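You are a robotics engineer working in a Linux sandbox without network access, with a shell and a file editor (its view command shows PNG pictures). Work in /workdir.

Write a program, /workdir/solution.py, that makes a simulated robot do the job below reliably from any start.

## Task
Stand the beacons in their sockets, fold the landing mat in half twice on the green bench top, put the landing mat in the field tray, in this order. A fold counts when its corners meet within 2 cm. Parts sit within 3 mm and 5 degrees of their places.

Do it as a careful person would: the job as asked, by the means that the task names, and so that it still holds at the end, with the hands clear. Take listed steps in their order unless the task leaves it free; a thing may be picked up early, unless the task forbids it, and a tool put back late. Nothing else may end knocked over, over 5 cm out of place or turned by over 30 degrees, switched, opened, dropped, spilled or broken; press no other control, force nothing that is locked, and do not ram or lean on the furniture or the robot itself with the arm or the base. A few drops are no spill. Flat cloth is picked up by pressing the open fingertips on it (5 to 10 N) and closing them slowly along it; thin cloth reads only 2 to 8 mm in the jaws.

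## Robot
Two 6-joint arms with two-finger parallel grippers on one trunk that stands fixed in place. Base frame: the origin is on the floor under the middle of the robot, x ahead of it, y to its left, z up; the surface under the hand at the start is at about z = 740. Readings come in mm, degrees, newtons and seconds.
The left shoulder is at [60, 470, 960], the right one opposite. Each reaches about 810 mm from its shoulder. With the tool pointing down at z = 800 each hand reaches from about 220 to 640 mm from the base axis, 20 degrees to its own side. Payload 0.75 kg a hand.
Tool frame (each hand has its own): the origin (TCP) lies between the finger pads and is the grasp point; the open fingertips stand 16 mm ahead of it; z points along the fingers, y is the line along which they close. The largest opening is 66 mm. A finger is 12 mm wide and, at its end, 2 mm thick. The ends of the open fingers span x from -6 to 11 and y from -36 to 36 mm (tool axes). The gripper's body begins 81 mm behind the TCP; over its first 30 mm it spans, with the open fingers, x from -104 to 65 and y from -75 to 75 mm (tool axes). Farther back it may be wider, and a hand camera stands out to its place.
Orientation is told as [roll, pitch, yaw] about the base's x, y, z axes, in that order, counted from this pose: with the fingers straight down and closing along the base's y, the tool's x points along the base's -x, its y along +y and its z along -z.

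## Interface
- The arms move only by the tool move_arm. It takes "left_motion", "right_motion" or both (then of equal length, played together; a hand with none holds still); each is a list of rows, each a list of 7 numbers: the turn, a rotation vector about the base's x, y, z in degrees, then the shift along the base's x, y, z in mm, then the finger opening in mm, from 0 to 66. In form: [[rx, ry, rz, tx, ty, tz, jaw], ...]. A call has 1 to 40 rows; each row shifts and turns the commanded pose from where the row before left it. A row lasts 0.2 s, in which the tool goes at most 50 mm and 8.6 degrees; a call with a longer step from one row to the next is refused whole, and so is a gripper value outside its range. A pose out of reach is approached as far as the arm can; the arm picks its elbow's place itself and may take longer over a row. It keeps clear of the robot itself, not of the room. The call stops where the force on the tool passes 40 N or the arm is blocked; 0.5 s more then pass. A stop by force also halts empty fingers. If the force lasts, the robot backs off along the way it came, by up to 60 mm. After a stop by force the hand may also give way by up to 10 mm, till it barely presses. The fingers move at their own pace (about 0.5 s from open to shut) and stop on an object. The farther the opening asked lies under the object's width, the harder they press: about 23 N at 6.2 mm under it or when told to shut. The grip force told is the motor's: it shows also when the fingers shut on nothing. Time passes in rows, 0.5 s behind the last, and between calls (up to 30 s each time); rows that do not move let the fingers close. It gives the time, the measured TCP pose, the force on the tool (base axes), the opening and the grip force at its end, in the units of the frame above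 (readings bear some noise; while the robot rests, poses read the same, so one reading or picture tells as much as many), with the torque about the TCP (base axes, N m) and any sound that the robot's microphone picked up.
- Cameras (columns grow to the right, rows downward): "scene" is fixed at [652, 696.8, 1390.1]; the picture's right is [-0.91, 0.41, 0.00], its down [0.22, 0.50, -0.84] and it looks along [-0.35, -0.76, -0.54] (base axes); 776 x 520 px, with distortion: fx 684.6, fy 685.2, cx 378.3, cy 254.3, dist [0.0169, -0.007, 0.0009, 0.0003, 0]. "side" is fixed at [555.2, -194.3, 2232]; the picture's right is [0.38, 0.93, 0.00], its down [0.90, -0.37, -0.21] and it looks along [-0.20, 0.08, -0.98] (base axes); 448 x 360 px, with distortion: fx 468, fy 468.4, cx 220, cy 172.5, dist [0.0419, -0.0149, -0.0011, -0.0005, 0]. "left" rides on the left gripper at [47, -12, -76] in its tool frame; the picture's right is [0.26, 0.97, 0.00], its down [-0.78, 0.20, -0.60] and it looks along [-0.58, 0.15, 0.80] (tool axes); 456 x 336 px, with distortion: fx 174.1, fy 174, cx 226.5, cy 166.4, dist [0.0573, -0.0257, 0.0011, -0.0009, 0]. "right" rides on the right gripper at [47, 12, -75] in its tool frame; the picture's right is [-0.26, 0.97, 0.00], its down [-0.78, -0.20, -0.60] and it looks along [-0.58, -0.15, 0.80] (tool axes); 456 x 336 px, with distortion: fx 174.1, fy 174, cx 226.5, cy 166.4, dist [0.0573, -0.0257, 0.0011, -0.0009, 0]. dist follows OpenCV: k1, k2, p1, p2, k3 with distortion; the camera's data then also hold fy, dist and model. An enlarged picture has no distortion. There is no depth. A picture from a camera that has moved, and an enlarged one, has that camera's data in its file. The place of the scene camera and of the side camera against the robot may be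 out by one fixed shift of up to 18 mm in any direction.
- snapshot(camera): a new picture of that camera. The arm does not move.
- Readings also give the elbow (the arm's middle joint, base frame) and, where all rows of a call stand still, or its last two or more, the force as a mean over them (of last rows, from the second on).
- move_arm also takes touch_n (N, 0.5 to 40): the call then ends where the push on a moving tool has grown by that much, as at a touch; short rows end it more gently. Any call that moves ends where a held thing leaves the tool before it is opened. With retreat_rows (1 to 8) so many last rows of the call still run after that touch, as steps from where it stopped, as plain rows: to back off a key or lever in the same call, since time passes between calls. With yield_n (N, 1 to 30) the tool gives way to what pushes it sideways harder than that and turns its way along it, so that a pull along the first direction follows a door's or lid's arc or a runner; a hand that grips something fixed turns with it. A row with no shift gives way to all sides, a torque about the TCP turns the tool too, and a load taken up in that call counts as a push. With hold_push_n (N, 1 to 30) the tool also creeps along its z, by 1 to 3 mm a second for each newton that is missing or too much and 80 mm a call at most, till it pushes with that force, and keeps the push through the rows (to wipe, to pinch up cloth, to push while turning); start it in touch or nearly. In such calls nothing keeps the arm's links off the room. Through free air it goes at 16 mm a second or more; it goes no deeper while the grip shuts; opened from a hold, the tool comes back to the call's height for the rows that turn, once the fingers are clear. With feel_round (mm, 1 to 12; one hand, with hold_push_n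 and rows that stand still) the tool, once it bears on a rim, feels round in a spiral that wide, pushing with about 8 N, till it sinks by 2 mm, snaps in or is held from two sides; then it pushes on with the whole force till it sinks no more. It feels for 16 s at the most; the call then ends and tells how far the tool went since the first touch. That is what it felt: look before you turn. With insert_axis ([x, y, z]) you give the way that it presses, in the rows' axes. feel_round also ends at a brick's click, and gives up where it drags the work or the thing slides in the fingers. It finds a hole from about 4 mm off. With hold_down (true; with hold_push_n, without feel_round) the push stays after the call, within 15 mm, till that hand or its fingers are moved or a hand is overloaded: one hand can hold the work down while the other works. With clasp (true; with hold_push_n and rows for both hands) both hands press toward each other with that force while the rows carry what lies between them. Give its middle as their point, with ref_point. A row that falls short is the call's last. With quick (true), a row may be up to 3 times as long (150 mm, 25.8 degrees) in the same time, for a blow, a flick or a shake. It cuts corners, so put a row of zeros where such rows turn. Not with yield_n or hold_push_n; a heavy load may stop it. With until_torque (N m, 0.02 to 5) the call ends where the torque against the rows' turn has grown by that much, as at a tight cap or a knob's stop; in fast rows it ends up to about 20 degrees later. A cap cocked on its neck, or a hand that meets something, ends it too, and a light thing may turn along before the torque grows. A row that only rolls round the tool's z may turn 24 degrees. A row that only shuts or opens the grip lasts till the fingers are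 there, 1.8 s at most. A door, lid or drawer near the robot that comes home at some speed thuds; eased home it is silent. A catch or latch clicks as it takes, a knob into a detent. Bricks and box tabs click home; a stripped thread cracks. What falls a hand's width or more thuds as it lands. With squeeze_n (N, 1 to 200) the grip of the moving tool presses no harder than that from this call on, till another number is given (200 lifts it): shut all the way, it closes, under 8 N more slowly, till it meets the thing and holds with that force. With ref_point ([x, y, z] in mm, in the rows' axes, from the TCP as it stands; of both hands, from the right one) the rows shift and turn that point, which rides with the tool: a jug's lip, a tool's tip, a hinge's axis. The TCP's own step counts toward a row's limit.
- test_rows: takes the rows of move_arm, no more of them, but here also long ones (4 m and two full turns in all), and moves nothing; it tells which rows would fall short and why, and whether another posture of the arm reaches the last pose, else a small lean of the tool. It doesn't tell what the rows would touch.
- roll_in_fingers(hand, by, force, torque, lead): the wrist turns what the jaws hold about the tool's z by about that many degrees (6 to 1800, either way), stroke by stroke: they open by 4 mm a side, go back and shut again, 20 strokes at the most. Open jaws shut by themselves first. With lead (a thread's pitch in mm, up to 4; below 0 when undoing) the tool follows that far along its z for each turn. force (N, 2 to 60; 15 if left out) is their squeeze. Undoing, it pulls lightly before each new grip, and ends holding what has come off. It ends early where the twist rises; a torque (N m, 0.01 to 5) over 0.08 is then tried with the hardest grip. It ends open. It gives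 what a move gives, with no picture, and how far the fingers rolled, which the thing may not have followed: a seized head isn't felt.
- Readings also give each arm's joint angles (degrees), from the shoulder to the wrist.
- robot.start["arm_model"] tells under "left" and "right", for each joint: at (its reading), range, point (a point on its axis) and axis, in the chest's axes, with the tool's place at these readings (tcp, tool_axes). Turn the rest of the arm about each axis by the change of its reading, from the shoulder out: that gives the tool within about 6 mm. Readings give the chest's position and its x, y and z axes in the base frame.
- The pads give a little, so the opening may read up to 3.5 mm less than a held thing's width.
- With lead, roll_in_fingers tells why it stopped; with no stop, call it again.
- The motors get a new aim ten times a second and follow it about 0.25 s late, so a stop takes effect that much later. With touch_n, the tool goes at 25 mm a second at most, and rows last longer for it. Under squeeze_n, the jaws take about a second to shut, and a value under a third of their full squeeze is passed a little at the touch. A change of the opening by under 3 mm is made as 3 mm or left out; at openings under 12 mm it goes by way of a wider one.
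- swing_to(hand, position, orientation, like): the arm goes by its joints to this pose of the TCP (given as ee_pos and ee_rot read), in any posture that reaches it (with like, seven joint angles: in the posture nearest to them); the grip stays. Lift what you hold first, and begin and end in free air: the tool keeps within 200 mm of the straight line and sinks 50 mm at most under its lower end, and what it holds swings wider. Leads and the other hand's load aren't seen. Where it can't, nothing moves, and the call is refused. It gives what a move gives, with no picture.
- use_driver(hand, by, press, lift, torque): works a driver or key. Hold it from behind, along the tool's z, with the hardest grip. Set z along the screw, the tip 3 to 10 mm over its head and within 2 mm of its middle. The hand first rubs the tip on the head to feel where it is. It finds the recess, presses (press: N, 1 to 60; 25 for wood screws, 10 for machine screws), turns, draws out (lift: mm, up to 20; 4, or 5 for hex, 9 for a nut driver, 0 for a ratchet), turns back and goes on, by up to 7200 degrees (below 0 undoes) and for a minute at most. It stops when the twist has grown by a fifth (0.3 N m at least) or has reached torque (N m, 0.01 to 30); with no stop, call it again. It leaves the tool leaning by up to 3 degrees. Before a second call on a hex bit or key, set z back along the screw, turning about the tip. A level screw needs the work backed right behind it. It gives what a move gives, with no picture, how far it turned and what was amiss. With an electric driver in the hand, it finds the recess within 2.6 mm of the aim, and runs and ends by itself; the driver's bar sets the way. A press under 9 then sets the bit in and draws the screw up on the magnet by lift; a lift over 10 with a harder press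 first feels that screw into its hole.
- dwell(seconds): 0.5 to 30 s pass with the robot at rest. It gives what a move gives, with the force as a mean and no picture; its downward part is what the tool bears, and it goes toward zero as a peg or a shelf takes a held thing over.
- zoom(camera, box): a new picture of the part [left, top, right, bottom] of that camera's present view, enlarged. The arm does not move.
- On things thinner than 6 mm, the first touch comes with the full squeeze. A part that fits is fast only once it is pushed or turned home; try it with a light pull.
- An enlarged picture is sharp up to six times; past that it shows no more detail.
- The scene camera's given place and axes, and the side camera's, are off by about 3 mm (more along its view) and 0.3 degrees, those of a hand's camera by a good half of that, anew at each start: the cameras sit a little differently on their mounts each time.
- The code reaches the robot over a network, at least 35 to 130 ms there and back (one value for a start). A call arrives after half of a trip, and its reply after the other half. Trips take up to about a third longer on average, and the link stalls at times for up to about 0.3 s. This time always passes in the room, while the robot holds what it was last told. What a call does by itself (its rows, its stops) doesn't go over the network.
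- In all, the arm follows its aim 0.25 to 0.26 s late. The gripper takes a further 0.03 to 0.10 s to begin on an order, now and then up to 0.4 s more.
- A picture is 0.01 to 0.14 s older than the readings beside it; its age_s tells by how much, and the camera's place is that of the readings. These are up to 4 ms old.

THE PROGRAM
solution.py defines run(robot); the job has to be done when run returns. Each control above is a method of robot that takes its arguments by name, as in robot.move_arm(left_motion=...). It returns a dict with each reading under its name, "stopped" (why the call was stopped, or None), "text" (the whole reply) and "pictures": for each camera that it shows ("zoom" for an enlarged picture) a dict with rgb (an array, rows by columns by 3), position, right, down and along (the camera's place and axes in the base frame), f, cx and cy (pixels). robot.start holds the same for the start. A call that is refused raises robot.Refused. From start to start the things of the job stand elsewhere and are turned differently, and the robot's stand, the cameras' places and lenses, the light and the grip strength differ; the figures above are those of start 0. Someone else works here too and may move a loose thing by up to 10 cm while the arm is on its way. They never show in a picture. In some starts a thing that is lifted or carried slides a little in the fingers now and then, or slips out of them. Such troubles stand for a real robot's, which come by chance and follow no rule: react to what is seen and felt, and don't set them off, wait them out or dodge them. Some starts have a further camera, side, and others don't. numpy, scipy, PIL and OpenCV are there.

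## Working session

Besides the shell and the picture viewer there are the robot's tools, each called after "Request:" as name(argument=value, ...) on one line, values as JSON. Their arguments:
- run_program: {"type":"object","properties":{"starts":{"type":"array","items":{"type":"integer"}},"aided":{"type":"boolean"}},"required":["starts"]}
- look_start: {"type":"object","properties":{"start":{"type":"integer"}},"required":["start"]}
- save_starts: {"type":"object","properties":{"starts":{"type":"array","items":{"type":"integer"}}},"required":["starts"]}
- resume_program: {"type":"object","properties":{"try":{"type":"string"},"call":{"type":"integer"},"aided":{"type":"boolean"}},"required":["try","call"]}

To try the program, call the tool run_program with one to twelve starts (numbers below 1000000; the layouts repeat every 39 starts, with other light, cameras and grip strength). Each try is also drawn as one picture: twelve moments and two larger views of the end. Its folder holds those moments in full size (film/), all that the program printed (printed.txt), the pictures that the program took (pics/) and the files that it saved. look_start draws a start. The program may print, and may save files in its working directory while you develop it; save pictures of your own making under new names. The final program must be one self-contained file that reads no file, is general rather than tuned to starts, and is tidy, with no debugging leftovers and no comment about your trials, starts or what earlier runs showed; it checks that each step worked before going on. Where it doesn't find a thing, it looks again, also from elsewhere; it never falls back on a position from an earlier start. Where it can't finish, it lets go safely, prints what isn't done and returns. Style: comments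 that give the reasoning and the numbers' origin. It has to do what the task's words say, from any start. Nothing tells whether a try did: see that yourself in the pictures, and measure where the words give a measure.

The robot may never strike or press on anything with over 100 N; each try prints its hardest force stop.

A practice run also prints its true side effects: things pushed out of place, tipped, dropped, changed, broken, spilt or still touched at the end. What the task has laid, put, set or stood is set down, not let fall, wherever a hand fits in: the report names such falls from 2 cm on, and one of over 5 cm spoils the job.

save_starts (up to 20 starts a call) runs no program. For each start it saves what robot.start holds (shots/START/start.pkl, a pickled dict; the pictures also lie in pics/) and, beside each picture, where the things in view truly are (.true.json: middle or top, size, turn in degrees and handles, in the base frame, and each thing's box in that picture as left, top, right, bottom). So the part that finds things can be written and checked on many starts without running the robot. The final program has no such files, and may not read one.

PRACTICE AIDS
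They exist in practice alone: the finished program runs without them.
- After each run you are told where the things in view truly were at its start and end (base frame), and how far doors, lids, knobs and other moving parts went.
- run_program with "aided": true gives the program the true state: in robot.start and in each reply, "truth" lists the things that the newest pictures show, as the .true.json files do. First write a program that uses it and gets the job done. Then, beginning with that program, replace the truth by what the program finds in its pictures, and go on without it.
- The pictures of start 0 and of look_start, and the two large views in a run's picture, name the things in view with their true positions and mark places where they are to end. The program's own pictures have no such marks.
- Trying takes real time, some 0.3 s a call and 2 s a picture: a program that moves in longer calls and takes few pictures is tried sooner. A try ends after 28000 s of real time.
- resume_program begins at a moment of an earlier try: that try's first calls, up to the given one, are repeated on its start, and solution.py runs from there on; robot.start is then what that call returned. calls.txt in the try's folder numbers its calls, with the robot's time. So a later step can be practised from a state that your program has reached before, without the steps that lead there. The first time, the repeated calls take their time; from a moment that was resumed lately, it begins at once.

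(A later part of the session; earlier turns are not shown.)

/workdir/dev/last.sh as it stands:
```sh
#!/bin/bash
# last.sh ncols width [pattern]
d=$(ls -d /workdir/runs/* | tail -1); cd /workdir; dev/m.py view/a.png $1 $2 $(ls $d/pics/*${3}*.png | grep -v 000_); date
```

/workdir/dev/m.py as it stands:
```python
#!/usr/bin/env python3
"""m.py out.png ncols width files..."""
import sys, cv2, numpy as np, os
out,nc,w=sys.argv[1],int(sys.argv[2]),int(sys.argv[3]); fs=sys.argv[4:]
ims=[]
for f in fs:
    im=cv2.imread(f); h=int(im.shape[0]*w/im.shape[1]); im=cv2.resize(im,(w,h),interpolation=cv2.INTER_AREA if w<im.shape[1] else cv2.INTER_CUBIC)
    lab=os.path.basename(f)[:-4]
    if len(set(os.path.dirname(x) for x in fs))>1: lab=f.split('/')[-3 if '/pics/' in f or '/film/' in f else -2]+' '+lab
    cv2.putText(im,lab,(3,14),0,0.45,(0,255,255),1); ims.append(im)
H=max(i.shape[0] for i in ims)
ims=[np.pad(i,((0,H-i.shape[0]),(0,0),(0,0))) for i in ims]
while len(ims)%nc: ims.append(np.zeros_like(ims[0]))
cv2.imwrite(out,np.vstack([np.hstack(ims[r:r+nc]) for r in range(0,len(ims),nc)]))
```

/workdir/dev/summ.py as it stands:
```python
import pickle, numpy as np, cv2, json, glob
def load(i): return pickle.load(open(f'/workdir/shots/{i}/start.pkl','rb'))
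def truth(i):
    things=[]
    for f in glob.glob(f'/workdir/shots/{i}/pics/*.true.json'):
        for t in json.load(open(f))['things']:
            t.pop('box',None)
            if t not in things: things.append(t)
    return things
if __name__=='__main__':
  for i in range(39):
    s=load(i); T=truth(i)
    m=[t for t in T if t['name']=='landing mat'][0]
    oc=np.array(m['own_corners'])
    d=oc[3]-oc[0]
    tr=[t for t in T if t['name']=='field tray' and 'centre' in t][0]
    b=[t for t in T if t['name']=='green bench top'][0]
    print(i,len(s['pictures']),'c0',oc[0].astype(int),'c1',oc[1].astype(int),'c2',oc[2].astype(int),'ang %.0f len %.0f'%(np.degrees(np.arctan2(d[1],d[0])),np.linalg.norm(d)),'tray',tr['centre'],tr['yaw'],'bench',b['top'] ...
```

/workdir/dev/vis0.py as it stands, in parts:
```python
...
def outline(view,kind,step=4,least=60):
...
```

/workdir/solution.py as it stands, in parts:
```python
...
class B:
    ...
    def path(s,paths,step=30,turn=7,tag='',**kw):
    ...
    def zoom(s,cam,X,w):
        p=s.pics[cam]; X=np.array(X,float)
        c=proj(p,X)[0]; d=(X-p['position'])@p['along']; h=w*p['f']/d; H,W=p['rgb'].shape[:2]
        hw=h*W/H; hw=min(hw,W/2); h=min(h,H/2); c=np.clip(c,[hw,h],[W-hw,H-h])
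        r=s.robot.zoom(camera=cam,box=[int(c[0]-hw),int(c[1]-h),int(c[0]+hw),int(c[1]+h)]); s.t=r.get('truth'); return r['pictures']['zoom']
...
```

Request:
run_program(starts=[0], aided=true)

```text
start 0: the program ran to its end; ended at 93 s after 66 calls; force stops 0; side effects: none; picture: runs/009_start0/film.png
truly, at the start (base frame, mm): landing beacon middle [463.0, -194.0, 769.0], turned 178.0 degrees; landing beacon middle [345.0, -174.0, 769.0], turned -137.0 degrees; landing beacon middle [533.0, -145.0, 769.0], turned -57.0 degrees; landing mat middle [437.0, 200.0, 746.0], its own corners [[235.0, 317.0, 740.0], [302.0, -12.0, 751.0], [563.0, 222.0, 741.0], [589.0, 385.0, 740.0]], 82% lying open; green bench top top [548.0, -120.0, 740.0], turned -90.0 degrees; field tray top [426.0, -445.0, 744.0], turned -90.0 degrees; field tray middle [399.0, -445.0, 754.0], turned -90.0 degrees
truly, at the end (base frame, mm): landing beacon middle [463.0, -194.0, 769.0], turned 178.0 degrees; landing beacon middle [345.0, -174.0, 769.0], turned -137.0 degrees; landing beacon middle [533.0, -145.0, 769.0], turned -57.0 degrees; landing mat middle [436.0, 217.0, 748.0], its own corners [[285.0, 318.0, 753.0], [335.0, 10.0, 749.0], [540.0, 250.0, 741.0], [532.0, 396.0, 740.0]], 64% lying open; green bench top top [548.0, -120.0, 740.0], turned -90.0 degrees; field tray top [426.0, -445.0, 744.0], turned -90.0 degrees; field tray middle [399.0, -445.0, 754.0], turned -90.0 degrees; two-way radio middle [763.0, 400.0, 832.0], turned -94.0 degrees
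] 774.0 0.71 [427.0, 210.0, 746.0]
lift    t=48  l [435.9 310.4 810.7] [-1.0, 2.5, 24.4] F[-1  0 -5] T[-0.11, -0.17] o2.0 g3 |
   MAT [[279, 316, 751], [307, 7, 752], [533, 268, 743], [507, 400, 740]] 809.0 0.64 [422.0, 224.0, 756.0]
   MAT [[282, 320, 753], [306, 10, 751], [540, 268, 741], [486, 407, 740]] 778.0 0.66 [425.0, 226.0, 749.0]
===== 260 40 -90 40 8
near    t=56  l [535.8 385.2 768.4] [-1.0, -1.9, -63.8] F[3 0 2] T[-0.01, 0.23] o39.6 g0 |
   want [ -1.2  -2.  -63.9]
touch   t=58 7 (left hand): the force on the tool changed  l [535.3 384.9 757. ] [-1.0, -1.8, -63.8] F[ 8 -1  4] T[-0.04, 0.36] o39.9 g0 |
push    t=59  l [537.8 384.3 757.1] [-0.4, -2.3, -63.8] F[-6  2 11] T[-0.04, 0.09] o40.2 g1 |
close   t=62  l [539.6 383.1 757.3] [0.0, -2.6, -63.8] F[-9  1 11] T[-0.01, -0.06] o20.4 g1 |
   MAT [[280, 321, 753], [308, 12, 752], [544, 269, 741], [494, 411, 754]] 776.0 0.67 [427.0, 229.0, 748.0]
close   t=64  l [540.  382.8 757.2] [0.0, -2.7, -63.7] F[-8  0 10] T[0.03, 0.03] o0.0 g18 |
   MAT [[283, 326, 753], [309, 16, 752], [548, 271, 741], [504, 415, 752]] 774.0 0.68 [430.0, 232.0, 748.0]
lift    t=65  l [530.6 384.5 802. ] [-2.7, -0.9, -63.8] F[ 0  0 -6] T[-0.12, -0.2] o0.0 g18 |
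   MAT [[281, 327, 753], [310, 16, 752], [548, 272, 741], [497, 418, 747]] 774.0 0.67 [430.0, 233.0, 748.0]
   MAT [[281, 327, 753], [310, 16, 752], [548, 272, 741], [497, 418, 747]] 774.0 0.67 [430.0, 233.0, 748.0]
===== 120 230 0 50 5
near    t=75  l [482.2 162.1 767.6] [-2.0, 1.2, 26.1] F[0 0 2] T[0.17, 0.13] o49.7 g0 |
   want [-2.   1.2 25.8]
touch   t=78 9 (left hand): the force on the tool changed  l [481.6 162.  758. ] [-1.8, 1.2, 26.1] F[-4  2  0] T[-0.14, -0.11] o49.7 g0 |
push    t=79  l [483.1 160.6 758. ] [-2.3, 0.8, 26.0] F[-10   7   9] T[0.04, 0.01] o50.1 g1 |
close   t=82  l [483.4 160.4 757.9] [-2.2, 0.9, 26.0] F[-8  7  8] T[-0.09, -0.07] o23.5 g0 |
   MAT [[280, 325, 753], [321, 16, 759], [554, 267, 741], [508, 411, 740]] 786.0 0.65 [432.0, 228.0, 748.0]
close   t=89  l [484.6 159.4 758. ] [-2.5, 0.6, 26.1] F[-1  1  8] T[0.0, 0.15] o2.9 g2 |
   MAT [[285, 319, 753], [334, 13, 758], [546, 261, 741], [516, 403, 740]] 789.0 0.62 [436.0, 222.0, 748.0]
lift    t=90  l [475.8 163.7 803.8] [0.2, 2.4, 25.8] F[ 0  1 -5] T[-0.14, -0.11] o1.8 g23 |
   MAT [[281, 321, 753], [341, 15, 742], [520, 250, 741], [530, 396, 740]] 806.0 0.61 [432.0, 222.0, 754.0]
   MAT [[285, 318, 753], [335, 10, 749], [540, 250, 741], [532, 396, 740]] 776.0 0.64 [436.0, 217.0, 748.0]
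```

```bash
cd /workdir; dev/last.sh 4 360 left; d=$(ls -d runs/* | tail -1); head -26 $d/printed.txt
```

```text
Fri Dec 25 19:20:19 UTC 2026
   MAT [[235, 317, 740], [302, -12, 751], [563, 222, 741], [589, 385, 740]] 774.0 0.82 [437.0, 200.0, 746.0]
===== 70 45 -90 66 8
near    t=7  l [312.8 286.3 766.5] [-0.9, -2.0, -75.9] F[ 0 -1 -1] T[0.09, 0.18] o66.0 g0 |
   want [ -0.8  -2.2 -76.1]
touch   t=9 9 (left hand): the force on the tool changed  l [315.5 284.9 757.9] [-0.3, -2.6, -75.9] F[-1  0 -1] T[-0.14, -0.1] o65.9 g0 |
push    t=11  l [316.1 284.5 757.8] [0.0, -2.8, -76.0] F[-2  3 18] T[0.05, 0.6] o66.0 g0 |
close   t=14  l [316.2 283.3 757.7] [0.0, -2.9, -75.8] F[-5  4 16] T[0.15, 0.33] o31.7 g1 |
   MAT [[253, 309, 746], [304, -14, 751], [561, 223, 741], [569, 405, 740]] 774.0 0.82 [435.0, 201.0, 745.0]
close   t=22  l [317.3 283.6 757.9] [0.0, -3.0, -75.8] F[-2  1 12] T[0.11, -0.07] o1.7 g1 |
   MAT [[273, 295, 759], [302, -14, 749], [552, 226, 741], [549, 403, 740]] 777.0 0.77 [428.0, 201.0, 746.0]
lift    t=24  l [309.8 287.6 817.7] [-1.5, -1.5, -76.0] F[ 0 -1 -7] T[-0.12, -0.15] o0.0 g18 |
   MAT [[264, 294, 755], [301, -14, 748], [552, 227, 741], [550, 405, 740]] 776.0 0.79 [427.0, 202.0, 745.0]
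   MAT [[264, 294, 755], [301, -14, 748], [552, 227, 741], [550, 405, 740]] 776.0 0.79 [427.0, 202.0, 745.0]
===== 170 50 0 66 8
near    t=32  l [440.  308.8 768.1] [-2.2, 1.4, 24.3] F[ 2 -1  3] T[0.12, 0.15] o66.0 g0 |
   want [-2.   1.2 24.2]
touch   t=34 7 (left hand): the force on the tool changed  l [440.3 309.1 757.9] [-2.2, 1.5, 24.4] F[-2  0  2] T[0.09, -0.17] o65.9 g0 |
push    t=35  l [442.7 308.3 757.9] [-2.7, 1.0, 24.5] F[-7  3 15] T[0.56, 0.32] o66.0 g0 |
close   t=39  l [444.1 308.1 757.7] [-2.9, 0.7, 24.5] F[-5  4 12] T[0.21, 0.18] o31.6 g1 |
   MAT [[268, 299, 754], [301, -12, 750], [551, 230, 741], [551, 396, 740]] 775.0 0.75 [428.0, 203.0, 746.0]
close   t=46  l [445.2 306.8 757.5] [-3.1, 0.5, 24.4] F[-3  1 12] T[-0.04, 0.01] o2.0 g3 |
   MAT [[273, 308, 753], [304, -7, 752], [546, 244, 741], [528, 409, 741]] 774.0 0.71 [427.0, 210.0, 746.0]
lift    t=48  l [435.9 310.4 810.7] [-1.0, 2.5, 24.4] F[-1  0 -5] T[-0.11, -0.17] o2.0 g3 |
   MAT [[279, 316, 751], [307, 7, 752], [533, 268, 743], [507, 400, 740]] 809.0 0.64 [422.0, 224.0, 756.0]
   MAT [[282, 320, 753], [306, 10, 751], [540, 268, 741], [486, 407, 740]] 778.0 0.66 [425.0, 226.0, 749.0]
===== 260 40 -90 40 8
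```

View /workdir/view/a.png

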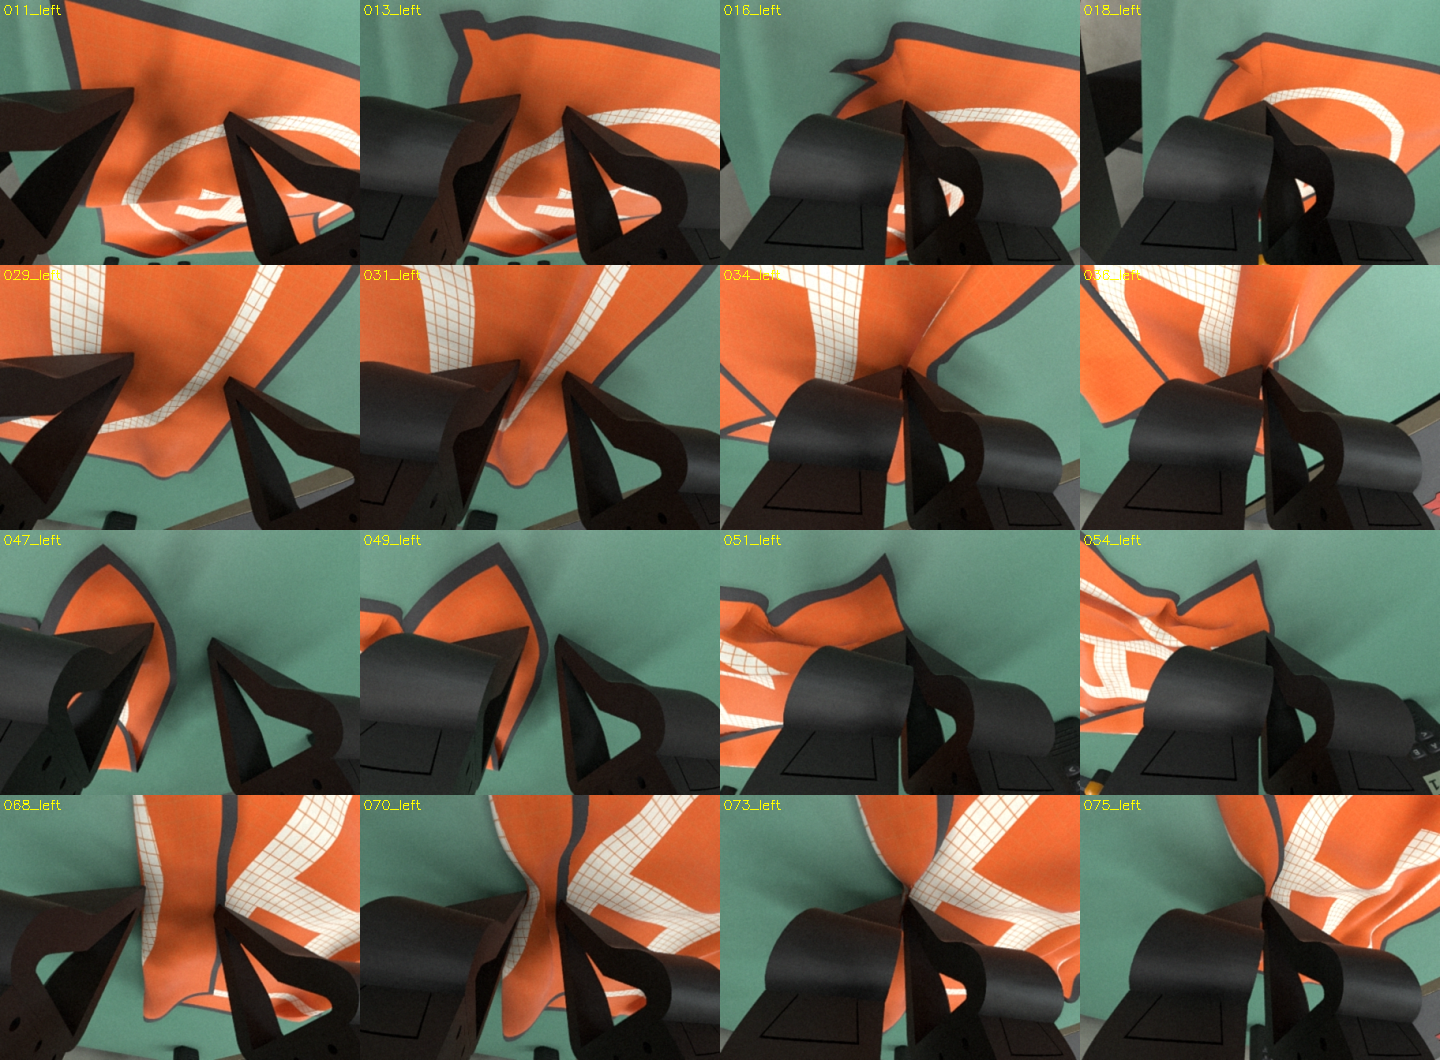

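```bash
cd /workdir
cat > src/10_geometry.py <<'E'
import copy
from functools import cached_property
from typing import NamedTuple

import cv2
import numpy as np
from scipy.spatial.transform import Rotation

# Lengths are in mm, angles in degrees, forces in N; places are in the base frame.
BENCH = 740.0            # height of the bench top, from the task
TIP = 16.0               # the fingertips stand this far ahead of the TCP
WIDE = 66.0              # largest opening
UPPER_ARM, FOREARM, WRIST = 305.8, 300.0, 199.7   # link lengths, from the arm model
SHOULDER = {"left": np.array([60.0, 470.0, 960.0]), "right": np.array([60.0, -470.0, 960.0])}
STAND_FRONT, STAND_TOP = 173.0, 846.0             # the robot's own stand, triangulated in pictures
FINGERS_DOWN = np.diag([-1.0, 1.0, -1.0])         # tool axes at roll = pitch = yaw = 0
UP = np.array([0.0, 0.0, 1.0])


class Pose(NamedTuple):
    """Place of a TCP and the tool's axes (as columns)."""
    p: np.ndarray
    R: np.ndarray

    def shifted(self, by):
        return Pose(self.p + by, self.R)


def unit(v):
    v = np.asarray(v, float)
    return v / max(np.linalg.norm(v), 1e-9)


def norm(v):
    return np.linalg.norm(v, axis=-1)


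def at_height(xy, z):
    return np.array([xy[0], xy[1], z], float)


def way(angle):
    """Level unit vector (x, y) of a heading."""
    return np.array([np.cos(np.radians(angle)), np.sin(np.radians(angle))])


def heading_of(v):
    return float(np.degrees(np.arctan2(v[1], v[0])))


def wrap(angle):
    return (angle + 180.0) % 360.0 - 180.0


def left_of(v):
    """The (x, y) vector or vectors turned a quarter turn to the left."""
    return np.stack([-v[..., 1], v[..., 0]], -1)


def turn(vector):
    return Rotation.from_rotvec(vector, degrees=True).as_matrix()


def turn_vector(R):
    return Rotation.from_matrix(R).as_rotvec(degrees=True)


def tool_axes(heading, lean=0.0):
    """Fingers down, the hand camera looking toward `heading`, the fingertips leaning that way by
    `lean`. The lean is about the closing line, so both fingertips stay at one height."""
    return Rotation.from_euler("yz", [-lean, heading], degrees=True).as_matrix() @ FINGERS_DOWN


def tips_at(point, R):
    """The pose that has the middle between the fingertips at `point`."""
    return Pose(np.asarray(point, float) - TIP * R[:, 2], R)


def reach_to_spare(side, pose):
    """How much farther out the wrist could go. Joint 2 ends with the upper arm 9 degrees above
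    level, which shortens the reach for wrists below that line."""
    d = pose.p - WRIST * pose.R[:, 2] - SHOULDER[side]
    out = np.hypot(d[0], d[1])
    if d[2] > out * np.tan(np.radians(9.0)):
        return UPPER_ARM + FOREARM - np.hypot(out, d[2])
    elbow = UPPER_ARM * way(9.0)
    if out < elbow[0]:
        return FOREARM
    return FOREARM - np.hypot(out - elbow[0], d[2] - elbow[1])


def elbow_of(side, pose):
    """The elbow's place (elbow up) for a pose."""
    d = pose.p - WRIST * pose.R[:, 2] - SHOULDER[side]
    out, far = np.hypot(d[0], d[1]), min(norm(d), UPPER_ARM + FOREARM - 1)
    rise = np.arctan2(d[2], out) + np.arccos((UPPER_ARM**2 + far**2 - FOREARM**2) / (2 * UPPER_ARM * far))
    return SHOULDER[side] + UPPER_ARM * at_height(np.cos(rise) * d[:2] / out, np.sin(rise))


def arm_balls(side, pose):
    """Balls (x, y, z, radius) that cover an arm, to tell what it hides from a camera."""
    wrist, elbow = pose.p - WRIST * pose.R[:, 2], elbow_of(side, pose)
    balls = [(*(a + (b - a) * t), 55.0)
             for a, b in ((SHOULDER[side] - 110 * UP, SHOULDER[side]), (SHOULDER[side], elbow), (elbow, wrist))
             for t in np.linspace(0, 1, 8)]
    hand = [(0, 0, -170, 55), (0, 0, -120, 55), (0, 50, -100, 50), (0, -50, -100, 50), (-75, 0, -120, 55),
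            (45, 0, -85, 32), (0, 35, -50, 42), (0, -35, -50, 42), (0, 25, -5, 30), (0, -25, -5, 30)]
    return np.array(balls + [(*(pose.p + pose.R @ ball[:3]), ball[3]) for ball in hand])


def hidden(eye, points, balls):
    """Which points an eye cannot see for the balls or for the robot's stand."""
    d = points - eye
    far = norm(d)
    d = d / far[:, None]
    out = np.zeros(len(points), bool)
    for *middle, radius in balls:
        to = np.array(middle) - eye
        along = d @ to
        out |= (along > 0) & (along < far + radius) & (to @ to - along**2 < radius**2)
    if eye[2] > STAND_TOP:
        crossing = eye[0] + d[:, 0] * (STAND_TOP - eye[2]) / np.minimum(d[:, 2], -1e-6)
        out |= crossing < STAND_FRONT + 4
    return out
E
cat > src/20_vision.py <<'E'


# ---------------------------------------------------------------- pictures

GREEN, ORANGE, YELLOW, AMBER = range(4)   # bench, mat, sockets, beacon domes


class View:
    """A picture with its camera. `blind` marks pixels that show the robot itself."""

    def __init__(self, picture):
        self.rgb = np.asarray(picture["rgb"])
        self.eye = np.array(picture["position"], float)
        self.axes = np.array([picture["right"], picture["down"], picture["along"]], float)
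        self.f = np.array([picture["f"], picture.get("fy", picture["f"])], float)
        self.centre = np.array([picture["cx"], picture["cy"]], float)
        self.dist = np.array(picture.get("dist", np.zeros(5)), float)
        self.size = np.array(self.rgb.shape[1::-1])
        self.blind = np.zeros(self.rgb.shape[:2], bool)

    def correct(self, R, shift, pivot):
        """Turn the camera about `pivot` and shift it."""
        self.eye = pivot + shift + R @ (self.eye - pivot)
        self.axes = self.axes @ R.T

    def project(self, points):
        q = (np.asarray(points, float) - self.eye) @ self.axes.T
        x, y = (q[..., k] / np.maximum(q[..., 2], 1e-3) for k in (0, 1))
        k1, k2, p1, p2, k3 = self.dist
        r = np.minimum(x * x + y * y, 3.0)    # the lens model folds back outside the picture
        gain = 1 + r * (k1 + r * (k2 + r * k3))
        uv = np.stack([x * gain + 2 * p1 * x * y + p2 * (r + 2 * x * x),
                       y * gain + p1 * (r + 2 * y * y) + 2 * p2 * x * y], -1) * self.f + self.centre
        return np.where((q[..., 2:] > 5) & (np.abs(x) + np.abs(y) < 6)[..., None], uv, -1e4)

    def rays(self, uv):
        K = np.array([[self.f[0], 0, self.centre[0]], [0, self.f[1], self.centre[1]], [0, 0, 1]])
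        flat = cv2.undistortPoints(np.array(uv, float).reshape(-1, 1, 2), K, self.dist).reshape(-1, 2)
        return np.c_[flat, np.ones(len(flat))] @ self.axes

    def on_plane(self, uv, z=BENCH):
        d = self.rays(uv)
        return self.eye + d * ((z - self.eye[2]) / np.minimum(d[:, 2], -1e-3))[:, None]

    def inside(self, uv, margin=2):
        return ((uv >= margin) & (uv <= self.size - 1 - margin)).all(-1)

    def sees(self, points):
        uv = self.project(points)
        return self.inside(uv) & (self.sample(self.blind, uv) == 0)

    @staticmethod
    def sample(image, uv):
        uv = np.asarray(uv, np.float32)
        grid = uv.reshape(len(uv), -1, 2)
        got = cv2.remap(np.asarray(image, np.float32), grid[..., 0], grid[..., 1], cv2.INTER_LINEAR,
                        borderMode=cv2.BORDER_REPLICATE)
        return got.reshape(uv.shape[:-1] + image.shape[2:])

    @cached_property
    def smooth(self):
        return cv2.GaussianBlur(self.rgb.astype(np.float32), (0, 0), 0.8)

    @cached_property
    def masks(self):
        return colour_masks(self.smooth)

    @cached_property
    def levels(self):
        """For each colour a measure that is linear in the pixel, so its steepest step is the edge."""
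        r, g, b = np.moveaxis(self.smooth, 2, 0)
        return [2 * g - r - b, r - g, (r + g) / 2 - b, r - b]

    def edges_along(self, colour, uv, normal, reach):
        """From each pixel, the distance along its normal to the nearest place where the colour
        ends (nan where there is none within reach)."""
        t = np.arange(-reach - 3, reach + 4.0)
        line = uv[:, None] + normal[:, None] * t[:, None]
        level, there = self.sample(self.levels[colour], line), self.sample(self.masks[colour], line) > 0.5
        bad = (self.sample(self.blind, line) > 0) | ~self.inside(line, 1)
        step = level[:, :-2] - level[:, 2:]
        before, here, after = step[:, 1:-3], step[:, 2:-2], step[:, 3:-1]
        ok = ((here >= before) & (here > after) & (here > np.maximum(0.2 * level[:, :-6], 4))
              & (there[:, :-6] | there[:, 1:-5]) & ~(there[:, 5:-1] & there[:, 6:]) & ~bad[:, :-6] & ~bad[:, 6:])
        offset = t[3:-3] + 0.5 * (before - after) / np.minimum(before + after - 2 * here, -1e-6)
        best = np.where(ok, np.abs(offset), np.inf).argmin(1)
        rows = np.arange(len(uv))
        return np.where(ok[rows, best], offset[rows, best], np.nan)


def colour_masks(rgb):
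    """Colour classes by log ratios, which brightness leaves alone. A colour cast moves greys along
    u + v = 0; the bench lies at u + v = 0.45, the mat at (-0.8, 0.7), the domes at u = -0.42 and
    the sockets at u = -0.2, both with v over 0.7."""
    r, g, b = np.moveaxis(np.asarray(rgb, np.float32) + 8, -1, 0)
    u, v, top = np.log(g / r), np.log(g / b), np.maximum(r, g)
    return [(u + v > 0.27) & (u > 0.08) & (v > -0.1) & (v < 0.4) & (top > 42),
            (u < -0.42) & (v > 0.25) & (v < -1.45 * u) & (top > 75),
            (u > -0.29) & (u < 0) & (v > 0.6) & (top > 65),
            (u <= -0.29) & (v > 0.65) & (v > -1.7 * u) & (top > 65)]


def finger_shadow(view, pose, opening):
    """Pixels of a hand's picture that its own fingers cover: hulls of the tapering fingers, with
    a margin for the camera's mount."""
    mask = np.zeros(view.rgb.shape[:2], np.uint8)
    hull = np.array([(x, y, z) for xs, ys, z in (((-7, 8), (-1, 3), 17), ((-14, 19), (-1, 27), -45),
                                                 ((-14, 19), (-1, 27), -80)) for x in xs for y in ys], float)
    for sign in (-1, 1):
        points = (hull + [0, opening / 2, 0]) * [1, sign, 1]
        q = (points @ pose.R.T + pose.p - view.eye) @ view.axes.T
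        uv = q[:, :2] / np.maximum(q[:, 2:], 4) * view.f + view.centre
        cv2.fillConvexPoly(mask, cv2.convexHull(np.clip(uv, -5e3, 5e3).astype(np.int32)), 1)
    return cv2.dilate(mask, np.ones((9, 9), np.uint8)) > 0


def arm_shadow(view, balls):
    """Pixels whose sight of the bench the arms or the stand cut off (worked out on a coarse grid)."""
    w, h = view.size
    u, v = np.meshgrid(np.arange(2, w, 4.0), np.arange(2, h, 4.0))
    cut = hidden(view.eye, view.on_plane(np.c_[u.ravel(), v.ravel()]), balls).reshape(u.shape)
    return cv2.resize(cut.astype(np.uint8), (int(w), int(h)), interpolation=cv2.INTER_NEAREST) > 0


# A mark is a point on an edge where a colour ends: x, y, foot and top height of the wall that it
# belongs to (equal for flat edges), the normal (x, y) out of the colour, and the colour.

def edge_marks(view, colour, spacing=5.0):
    """Marks for the edges of a colour in a picture, taken to lie on the bench."""
    mask = cv2.morphologyEx(view.masks[colour].astype(np.uint8), cv2.MORPH_OPEN, np.ones((3, 3), np.uint8))
    rims = [c[:, 0].astype(float) for c in cv2.findContours(mask, cv2.RETR_LIST, cv2.CHAIN_APPROX_NONE)[0]
            if len(c) > 60]
    if not rims:
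        return np.zeros((0, 7))
    uv = np.vstack(rims)
    run = np.vstack([np.roll(c, -3, 0) - np.roll(c, 3, 0) for c in rims])
    straight = norm(run) > 5
    uv, normal = uv[straight], left_of(run[straight]) / norm(run[straight])[:, None]
    offset = view.edges_along(colour, uv, normal, 3)
    found = np.isfinite(offset)
    if not found.any():
        return np.zeros((0, 7))
    uv, normal = uv[found] + normal[found] * offset[found, None], normal[found]
    points = view.on_plane(uv, BENCH + 0.5)
    outward = left_of((view.on_plane(uv + left_of(normal), BENCH + 0.5) - points)[:, :2])
    outward *= np.sign((outward * (view.on_plane(uv + normal, BENCH + 0.5) - points)[:, :2]).sum(1))[:, None]
    marks = np.c_[points, points[:, 2], outward / np.maximum(norm(outward), 1e-9)[:, None], np.full(len(uv), colour)]
    return marks[np.unique(np.round(marks[:, :2] / spacing), axis=0, return_index=True)[1]]


def marks_in_picture(view, marks):
    """The marks' points as the camera sees them (a wall's foot where its face shows, else its
    top), their pixels, their normals in the picture and the pixels per mm across them."""
    outward = np.c_[marks[:, 4:6], np.zeros(len(marks))]
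    facing = ((view.eye[:2] - marks[:, :2]) * outward[:, :2]).sum(1) > 0
    points = np.c_[marks[:, :2], np.where(facing == (marks[:, 6] != GREEN), marks[:, 2], marks[:, 3])]
    uv = view.project(points)
    normal = left_of(view.project(points + np.cross(UP, outward)) - uv)
    normal /= np.maximum(norm(normal), 1e-9)[:, None]
    scale = (normal * (view.project(points + outward) - uv)).sum(1)
    return points, uv, normal * np.sign(scale)[:, None], np.abs(scale)


class Fit(NamedTuple):
    """A camera's correction (turn vector, shift), its standard errors, and which marks were in
    sight and which of those were met."""
    turn: np.ndarray
    shift: np.ndarray
    spread: np.ndarray
    in_sight: np.ndarray
    met: np.ndarray


def locate(view, marks, pivot, doubt, reaches=(30, 24, 16, 10, 6, 4, 4), slack=1.0):
    """Correct a view's camera so that the marks fall on the picture's edges. `doubt` holds the
    prior errors of the turn and of the shift; `slack` is how far (mm) a good mark may be off."""
    start, x = copy.copy(view), np.zeros(6)
    prior = np.diag(1 / np.repeat(doubt, 3)**2.0)
    information = prior

    def moved(by):
        other = copy.copy(start)
        other.correct(turn(by[:3]), by[3:], pivot)
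        return other

    for reach in reaches:
        points, uv, normal, scale = marks_in_picture(moved(x), marks)
        in_sight = view.inside(uv, 4) & (view.sample(view.blind, uv) == 0)
        offset = np.full(len(marks), np.nan)
        for colour in np.unique(marks[in_sight, 6]).astype(int):
            some = in_sight & (marks[:, 6] == colour)
            offset[some] = view.edges_along(colour, uv[some], normal[some], reach)
        met = np.isfinite(offset)
        if met.sum() < 10:
            met[:] = False
            break
        points, normal, goal = points[met], normal[met], (uv + normal * offset[:, None])[met]
        noise = np.hypot(0.5, slack * scale[met])
        for _ in range(4):
            now = moved(x).project(points)
            miss = ((goal - now) * normal).sum(1)
            J = np.stack([((moved(x + d).project(points) - now) * normal).sum(1) / 0.05 for d in 0.05 * np.eye(6)], 1)
            # Geman-McClure weights drop raised cloth and wrong matches; neighbouring marks err
            # alike, so each counts as a tenth of a measurement.
            weight = 0.1 / noise**2 / (1 + (miss / np.maximum(noise, reach / 6))**2)**2
            information = J.T @ (J * weight[:, None]) + prior
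            x = x + np.linalg.solve(information, J.T @ (weight * miss) - prior @ x)
        met[met] = np.abs(miss) < 2 * noise
    view.correct(turn(x[:3]), x[3:], pivot)
    return Fit(x[:3], x[3:], np.sqrt(np.diag(np.linalg.inv(information))), in_sight, met)


class Plan:
    """The bench seen from straight above at 1 mm a pixel, pieced together from views; the first
    view that shows a place paints it."""

    def __init__(self, views, low, high, z=BENCH + 1):
        self.low = np.floor(low)
        x, y = np.meshgrid(*(np.arange(a, b) for a, b in zip(self.low, high)))
        points = np.dstack([x, y, np.full(x.shape, z)])
        self.rgb, self.known = np.zeros(points.shape, np.float32), np.zeros(x.shape, bool)
        for view in views:
            uv = view.project(points)
            new = view.inside(uv) & (view.sample(view.blind, uv) == 0) & ~self.known
            self.rgb[new] = view.sample(view.smooth, uv)[new]
            self.known |= new
        self.masks = [mask & self.known for mask in colour_masks(self.rgb)]

    def at(self, image, xy):
        return View.sample(image, np.asarray(xy) - self.low)


def disc(radius):
    return cv2.getStructuringElement(cv2.MORPH_ELLIPSE, (2 * radius + 1, 2 * radius + 1))


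def morph(mask, operation, radius):
    return cv2.morphologyEx(mask.astype(np.uint8), operation, disc(radius)) > 0
E
cat > src/25_mat.py <<'E'


# ---------------------------------------------------------------- the mat in a plan

MAT = 360.0      # the mat's side and the width of its dark hem, measured in enlarged pictures
HEM = 8.0


class Corner(NamedTuple):
    """A corner of the mat's outline: its tip and the directions of its two edges. Seen from the
    tip, `port` is the edge on the left."""
    tip: np.ndarray
    port: np.ndarray
    starboard: np.ndarray

    @property
    def inward(self):
        return unit(self.port + self.starboard)


class Mat:
    """The mat's outline in a plan: the largest orange patch with its print and its hem."""

    def __init__(self, plan):
        self.plan = plan
        self.outline = None
        count, labels, stats, _ = cv2.connectedComponentsWithStats(
            morph(morph(plan.masks[ORANGE], cv2.MORPH_OPEN, 1), cv2.MORPH_CLOSE, 12).astype(np.uint8))
        if count < 2 or stats[1:, cv2.CC_STAT_AREA].max() < 4000:
            return
        cloth = labels == 1 + stats[1:, cv2.CC_STAT_AREA].argmax()
        # At a square corner the hem reaches 1.4 times its width beyond the orange.
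        hem = morph(cloth, cv2.MORPH_DILATE, int(1.5 * HEM) + 2) & ~plan.masks[GREEN] & ~plan.masks[AMBER] & plan.known
        rim = max(cv2.findContours(morph(cloth | hem, cv2.MORPH_OPEN, 1).astype(np.uint8), cv2.RETR_EXTERNAL,
                                   cv2.CHAIN_APPROX_NONE)[0], key=cv2.contourArea)
        if cv2.contourArea(rim, True) < 0:
            rim = rim[::-1]
        self.mask = cv2.fillPoly(np.zeros(cloth.shape, np.uint8), [rim], 1) > 0
        self.outline = rim[:, 0] + plan.low     # counterclockwise
        self.area = float(self.mask.sum())
        self.middle = np.argwhere(self.mask).mean(0)[::-1] + plan.low
        self.whole = not (morph(self.mask, cv2.MORPH_DILATE, 4) & ~plan.known).any()

    def corners(self):
        """The four corners of the largest quadrilateral in the outline, counterclockwise."""
        hull = np.sort(cv2.convexHull(self.outline.astype(np.float32), returnPoints=False)[:, 0])
        points = self.outline[hull]
        best, picked = -1.0, None
        for i in range(len(points)):
            for j in range(i + 2, len(points)):
                height = (points - points[i]) @ left_of(points[j] - points[i])
                if np.ptp(height) > best:
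                    best, picked = np.ptp(height), (i, j, height.argmin(), height.argmax())
        return [self.corner_at(hull[k]) for k in sorted(picked)]

    def corner_at(self, index):
        n = len(self.outline)
        tip = self.outline[index]
        edges = []
        for sense in (-1, 1):
            run = self.outline[(index + sense * np.arange(1, 70)) % n]
            run = run[(norm(run - tip) > 6) & (norm(run - tip) < 50)]
            edges.append(unit(run.mean(0) - tip) if len(run) else unit(self.middle - tip))
        return Corner(tip.astype(float), *edges)
E
cat > src/30_rig.py <<'E'


# ---------------------------------------------------------------- the robot

SIDES = ("left", "right")


class Trouble(Exception):
    """A step did not work; the text says which."""


class Rig:
    """The arms and cameras. Poses given to it and taken from it are true poses in the frame of
    the main fixed camera; it keeps, for each hand, how far the readings lie from those."""

    def __init__(self, robot):
        self.robot = robot
        self.readings = robot.start
        pictures = robot.start["pictures"]
        self.fixed = {name: View(pictures[name]) for name in ("side", "scene") if name in pictures}
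        self.fixed_fits = {}
        self.jaw = dict.fromkeys(SIDES, WIDE)
        self.error = {side: Pose(np.zeros(3), np.eye(3)) for side in SIDES}
        self.located = dict.fromkeys(SIDES, False)

    def read_pose(self, side):
        R = Rotation.from_euler("xyz", self.readings[side + "_ee_rot"], degrees=True).as_matrix() @ FINGERS_DOWN
        return Pose(np.array(self.readings[side + "_ee_pos"], float), R)

    def pose(self, side):
        read, error = self.read_pose(side), self.error[side]
        return Pose(read.p + error.p, error.R @ read.R)

    def tips(self, side):
        pose = self.pose(side)
        return pose.p + TIP * pose.R[:, 2]

    def opening(self, side):
        return self.readings[side + "_opening"]

    def play(self, rows, **options):
        """One call of move_arm with rows of (turn, shift, jaw) for each hand; returns why it stopped."""
        motions = {side + "_motion": [[*map(float, w), *map(float, d), float(jaw)] for w, d, jaw in some]
                   for side, some in rows.items()}
        self.readings = self.robot.move_arm(**motions, **options)
        for side, some in rows.items():
            self.jaw[side] = some[-1][2]
        log_move(self, rows, options)  #DEV
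        return self.readings["stopped"]

    def follow(self, paths, step=40.0, jaws=None, **options):
        """Move the hands together through lists of poses, `step` mm a row at the most. Rows are
        reckoned from the measured pose, so the joints' lag does not pile up."""
        last = {side: self.pose(side) for side in paths}
        rows = {side: [] for side in paths}
        jaws = {**self.jaw, **(jaws or {})}
        for goals in zip(*paths.values()):
            legs = {side: (turn_vector(goal.R @ last[side].R.T), goal.p - last[side].p)
                    for side, goal in zip(paths, goals)}
            count = int(max(max(norm(w) / 8.0, norm(d) / step) for w, d in legs.values())) + 1
            for side, (w, d) in legs.items():
                rows[side] += [(w / count, d / count, jaws[side])] * count
            last = dict(zip(paths, goals))
        for first in range(0, len(next(iter(rows.values()))), 40):
            stopped = self.play({side: some[first:first + 40] for side, some in rows.items()}, **options)
            if stopped:
                return stopped
        return None

    def go(self, goals, **options):
        return self.follow({side: [goal] for side, goal in goals.items()}, **options)

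    def settle(self, goals, within=1.5, degrees=0.5, tries=3):
        """Joint friction leaves the tool short of its aim; repeating the rest closes in on it."""
        for _ in range(tries):
            off = {side: goal for side, goal in goals.items()
                   if norm(goal.p - self.pose(side).p) > within
                   or norm(turn_vector(goal.R @ self.pose(side).R.T)) > degrees}
            if not off or self.go(off):
                break

    def set_jaws(self, jaws, **options):
        return self.play({side: [(np.zeros(3), np.zeros(3), jaw)] for side, jaw in jaws.items()}, **options)

    def balls(self, sides=SIDES):
        return np.vstack([arm_balls(side, self.pose(side)) for side in sides])

    def fixed_view(self, name, around=None):
        """A new picture from a fixed camera, enlarged on the points `around` if given."""
        if around is None:
            reply = self.robot.snapshot(camera=name)
            view = View(reply["pictures"][name])
        else:
            whole = self.fixed[name]
            uv = np.clip(whole.project(around), 0, whole.size)
            half = np.clip((np.ptp(uv, axis=0) / whole.size).max(), 1 / 6, 1) * whole.size / 2
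            middle = np.clip((uv.min(0) + uv.max(0)) / 2, half, whole.size - half)
            reply = self.robot.zoom(camera=name, box=[int(x) for x in (*(middle - half), *(middle + half))])
            view = View(reply["pictures"]["zoom"])
        log_truth(reply)  #DEV
        if name in self.fixed_fits:
            fit = self.fixed_fits[name]
            view.correct(turn(fit.turn), fit.shift, view.eye)
        view.blind = arm_shadow(view, self.balls())
        return view

    def hand_view(self, side, marks=None):
        """A new picture from a hand's camera, and the fit that places it among the marks. A good
        fit renews the hand's error: readings are off by up to 6 degrees and, with the fixed
        camera's own shift, 20 mm; from pose to pose that changes by about 1.5 degrees and 4 mm."""
        reply = self.robot.snapshot(camera=side)
        view = View(reply["pictures"][side])
        log_truth(reply)  #DEV
        read, error = self.read_pose(side), self.error[side]
        shadow = finger_shadow(view, read, self.opening(side))
        view.correct(error.R, error.p, read.p)
        view.blind = shadow | arm_shadow(view, self.balls([s for s in SIDES if s != side]))
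        if marks is None:
            return view, None
        tried = copy.copy(view)
        fit = locate(tried, marks, read.p + error.p, (1.5, 4.0) if self.located[side] else (4.0, 10.0))
        log_fit(self, side, tried, marks, fit)  #DEV
        if fit.met.sum() < max(25, 0.3 * fit.in_sight.sum()):
            return view, None
        self.error[side] = Pose(error.p + fit.shift, turn(fit.turn) @ error.R)
        self.located[side] = True
        return tried, fit
E
cat > src/05_dev.py <<'E'
import pickle, os, time
DEV = dict(n=0, truth=None, quiet=False)
def rnd(v, k=0):
    import numpy as np
    v = np.round(np.asarray(v, float), k)
    return (v.astype(int) if k == 0 else v).tolist()
def say(*a): print(*a, flush=True)
def log_move(rig, rows, options):
    r = rig.readings; out = []
    for h in rows:
        P = rig.pose(h); e = Rotation.from_matrix(P.R @ FINGERS_DOWN).as_euler('xyz', degrees=True)
        out.append('%s %s %s F%s T%s o%.1f g%.0f' % (h[0], rnd(P.p, 1), rnd(e, 1), rnd(r[h + '_force']), r[h + '_torque'][:2], r[h + '_opening'], r[h + '_finger_force']))
    say('  mv t=%.0f' % r['clock'], ' | '.join(out), options or '', (r['stopped'] or '')[:110], r.get('sound') or '')
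def log_truth(reply):
    t = reply.get('truth')
    if t:
        t = t['things'] if isinstance(t, dict) else t
        DEV['truth'] = t
        for m in t:
            if m['name'] == 'landing mat' and m['own_corners'] != DEV.get('mat'):
                DEV['mat'] = m['own_corners']; say('  TRUE mat', rnd(m['own_corners']), 'top', m['top_z'], 'open', m['lies_open'])
def log_fit(rig, side, view, marks, fit):
    say('  fit', side, 'turn', rnd(fit.turn, 1), 'shift', rnd(fit.shift, 1), 'sd', rnd(fit.spread, 1), '%d/%d' % (fit.met.sum(), fit.in_sight.sum()))
    im = view.rgb.copy(); uv = marks_in_picture(view, marks)[1]
    for (u, v), ok in zip(uv[fit.in_sight], fit.met[fit.in_sight]): cv2.circle(im, (int(round(u)), int(round(v))), 1, (0, 0, 255) if ok else (255, 0, 255), -1)
    save('fit_' + side, im)
def save(name, im):
    DEV['n'] += 1
    cv2.imwrite('d%03d_%s.png' % (DEV['n'], name), np.clip(im, 0, 255).astype(np.uint8)[..., ::-1])
def save_plan(name, plan, lines=(), dots=()):
    im = np.clip(plan.rgb, 0, 255).astype(np.uint8)
    for l in lines: cv2.polylines(im, [np.round(np.asarray(l) - plan.low).astype(np.int32)], False, (0, 255, 255), 1)
    for d in dots: cv2.circle(im, tuple(int(x) for x in np.round(np.asarray(d)[:2] - plan.low)), 3, (255, 0, 255), -1)
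    save(name, im.transpose(1, 0, 2)[::-1, ::-1])
E
cat > build.py <<'E'
#!/usr/bin/env python3
"""build.py [final] [extra files]: joins src/ into solution.py"""
import sys, glob, re
final = 'final' in sys.argv
extra = [a for a in sys.argv[1:] if a.endswith('.py')]
out = ''
for f in sorted(glob.glob('/workdir/src/*.py')):
    if final and '_dev' in f: continue
    out += open(f).read()
for f in extra: out += '\n\n' + open(f).read()
if final: out = ''.join(l for l in out.splitlines(True) if '#DEV' not in l)
dest = '/workdir/dev/lib.py' if 'lib' in sys.argv else '/workdir/solution.py'
open(dest, 'w').write(out); compile(out, dest, 'exec'); print(dest, len(out.splitlines()), 'lines')
E
chmod +x build.py; ./build.py lib; cat > dev/t_mat.py <<'E'
import sys,time; sys.path.insert(0,'/workdir/dev')
from lib import *
from summ import load, truth
ims=[]
for i in (0,3,6,12,22,27,28,38):
    s=load(i); v=View(s['pictures']['side'])
    class R: start=s
    rig=Rig(R); v.blind=arm_shadow(v,rig.balls())
    t=time.time(); plan=Plan([v],[150,-250],[800,480]); m=Mat(plan); c=m.corners(); print(i,time.time()-t,m.whole,[rnd(k.tip) for k in c])
    im=plan.rgb.astype(np.uint8); cv2.polylines(im,[(m.outline-plan.low).astype(np.int32)],True,(0,255,255),1)
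    for k in c: cv2.arrowedLine(im,tuple((k.tip-plan.low).astype(int).tolist()),tuple((k.tip+40*k.inward-plan.low).astype(int).tolist()),(0,0,255),2)
    ims.append(cv2.resize(im.transpose(1,0,2)[::-1,::-1],None,fx=.55,fy=.55,interpolation=cv2.INTER_AREA))
cv2.imwrite('/workdir/view/a.png',np.vstack([np.hstack(ims[:4]),np.hstack(ims[4:])])[...,::-1])
E
python3 dev/t_mat.py
```

```text
/workdir/dev/lib.py 587 lines
0 0.09124612808227539 False [[622, 167], [580, 390], [234, 318], [454, 76]]
3 0.0646822452545166 False [[654, 75], [582, 303], [245, 213], [456, -59]]
6 0.06767845153808594 False [[593, 116], [552, 344], [198, 270], [406, 13]]
12 0.06158757209777832 False [[554, 37], [556, 268], [197, 270], [191, -73]]
22 0.05870985984802246 False [[554, 89], [570, 324], [214, 339], [352, 139]]
27 0.07014584541320801 False [[648, 89], [602, 299], [308, 243], [350, -120]]
28 0.06056952476501465 False [[617, 167], [534, 379], [197, 249], [402, -13]]
38 0.06400942802429199 False [[564, -72], [591, 154], [240, 197], [200, -140]]
```

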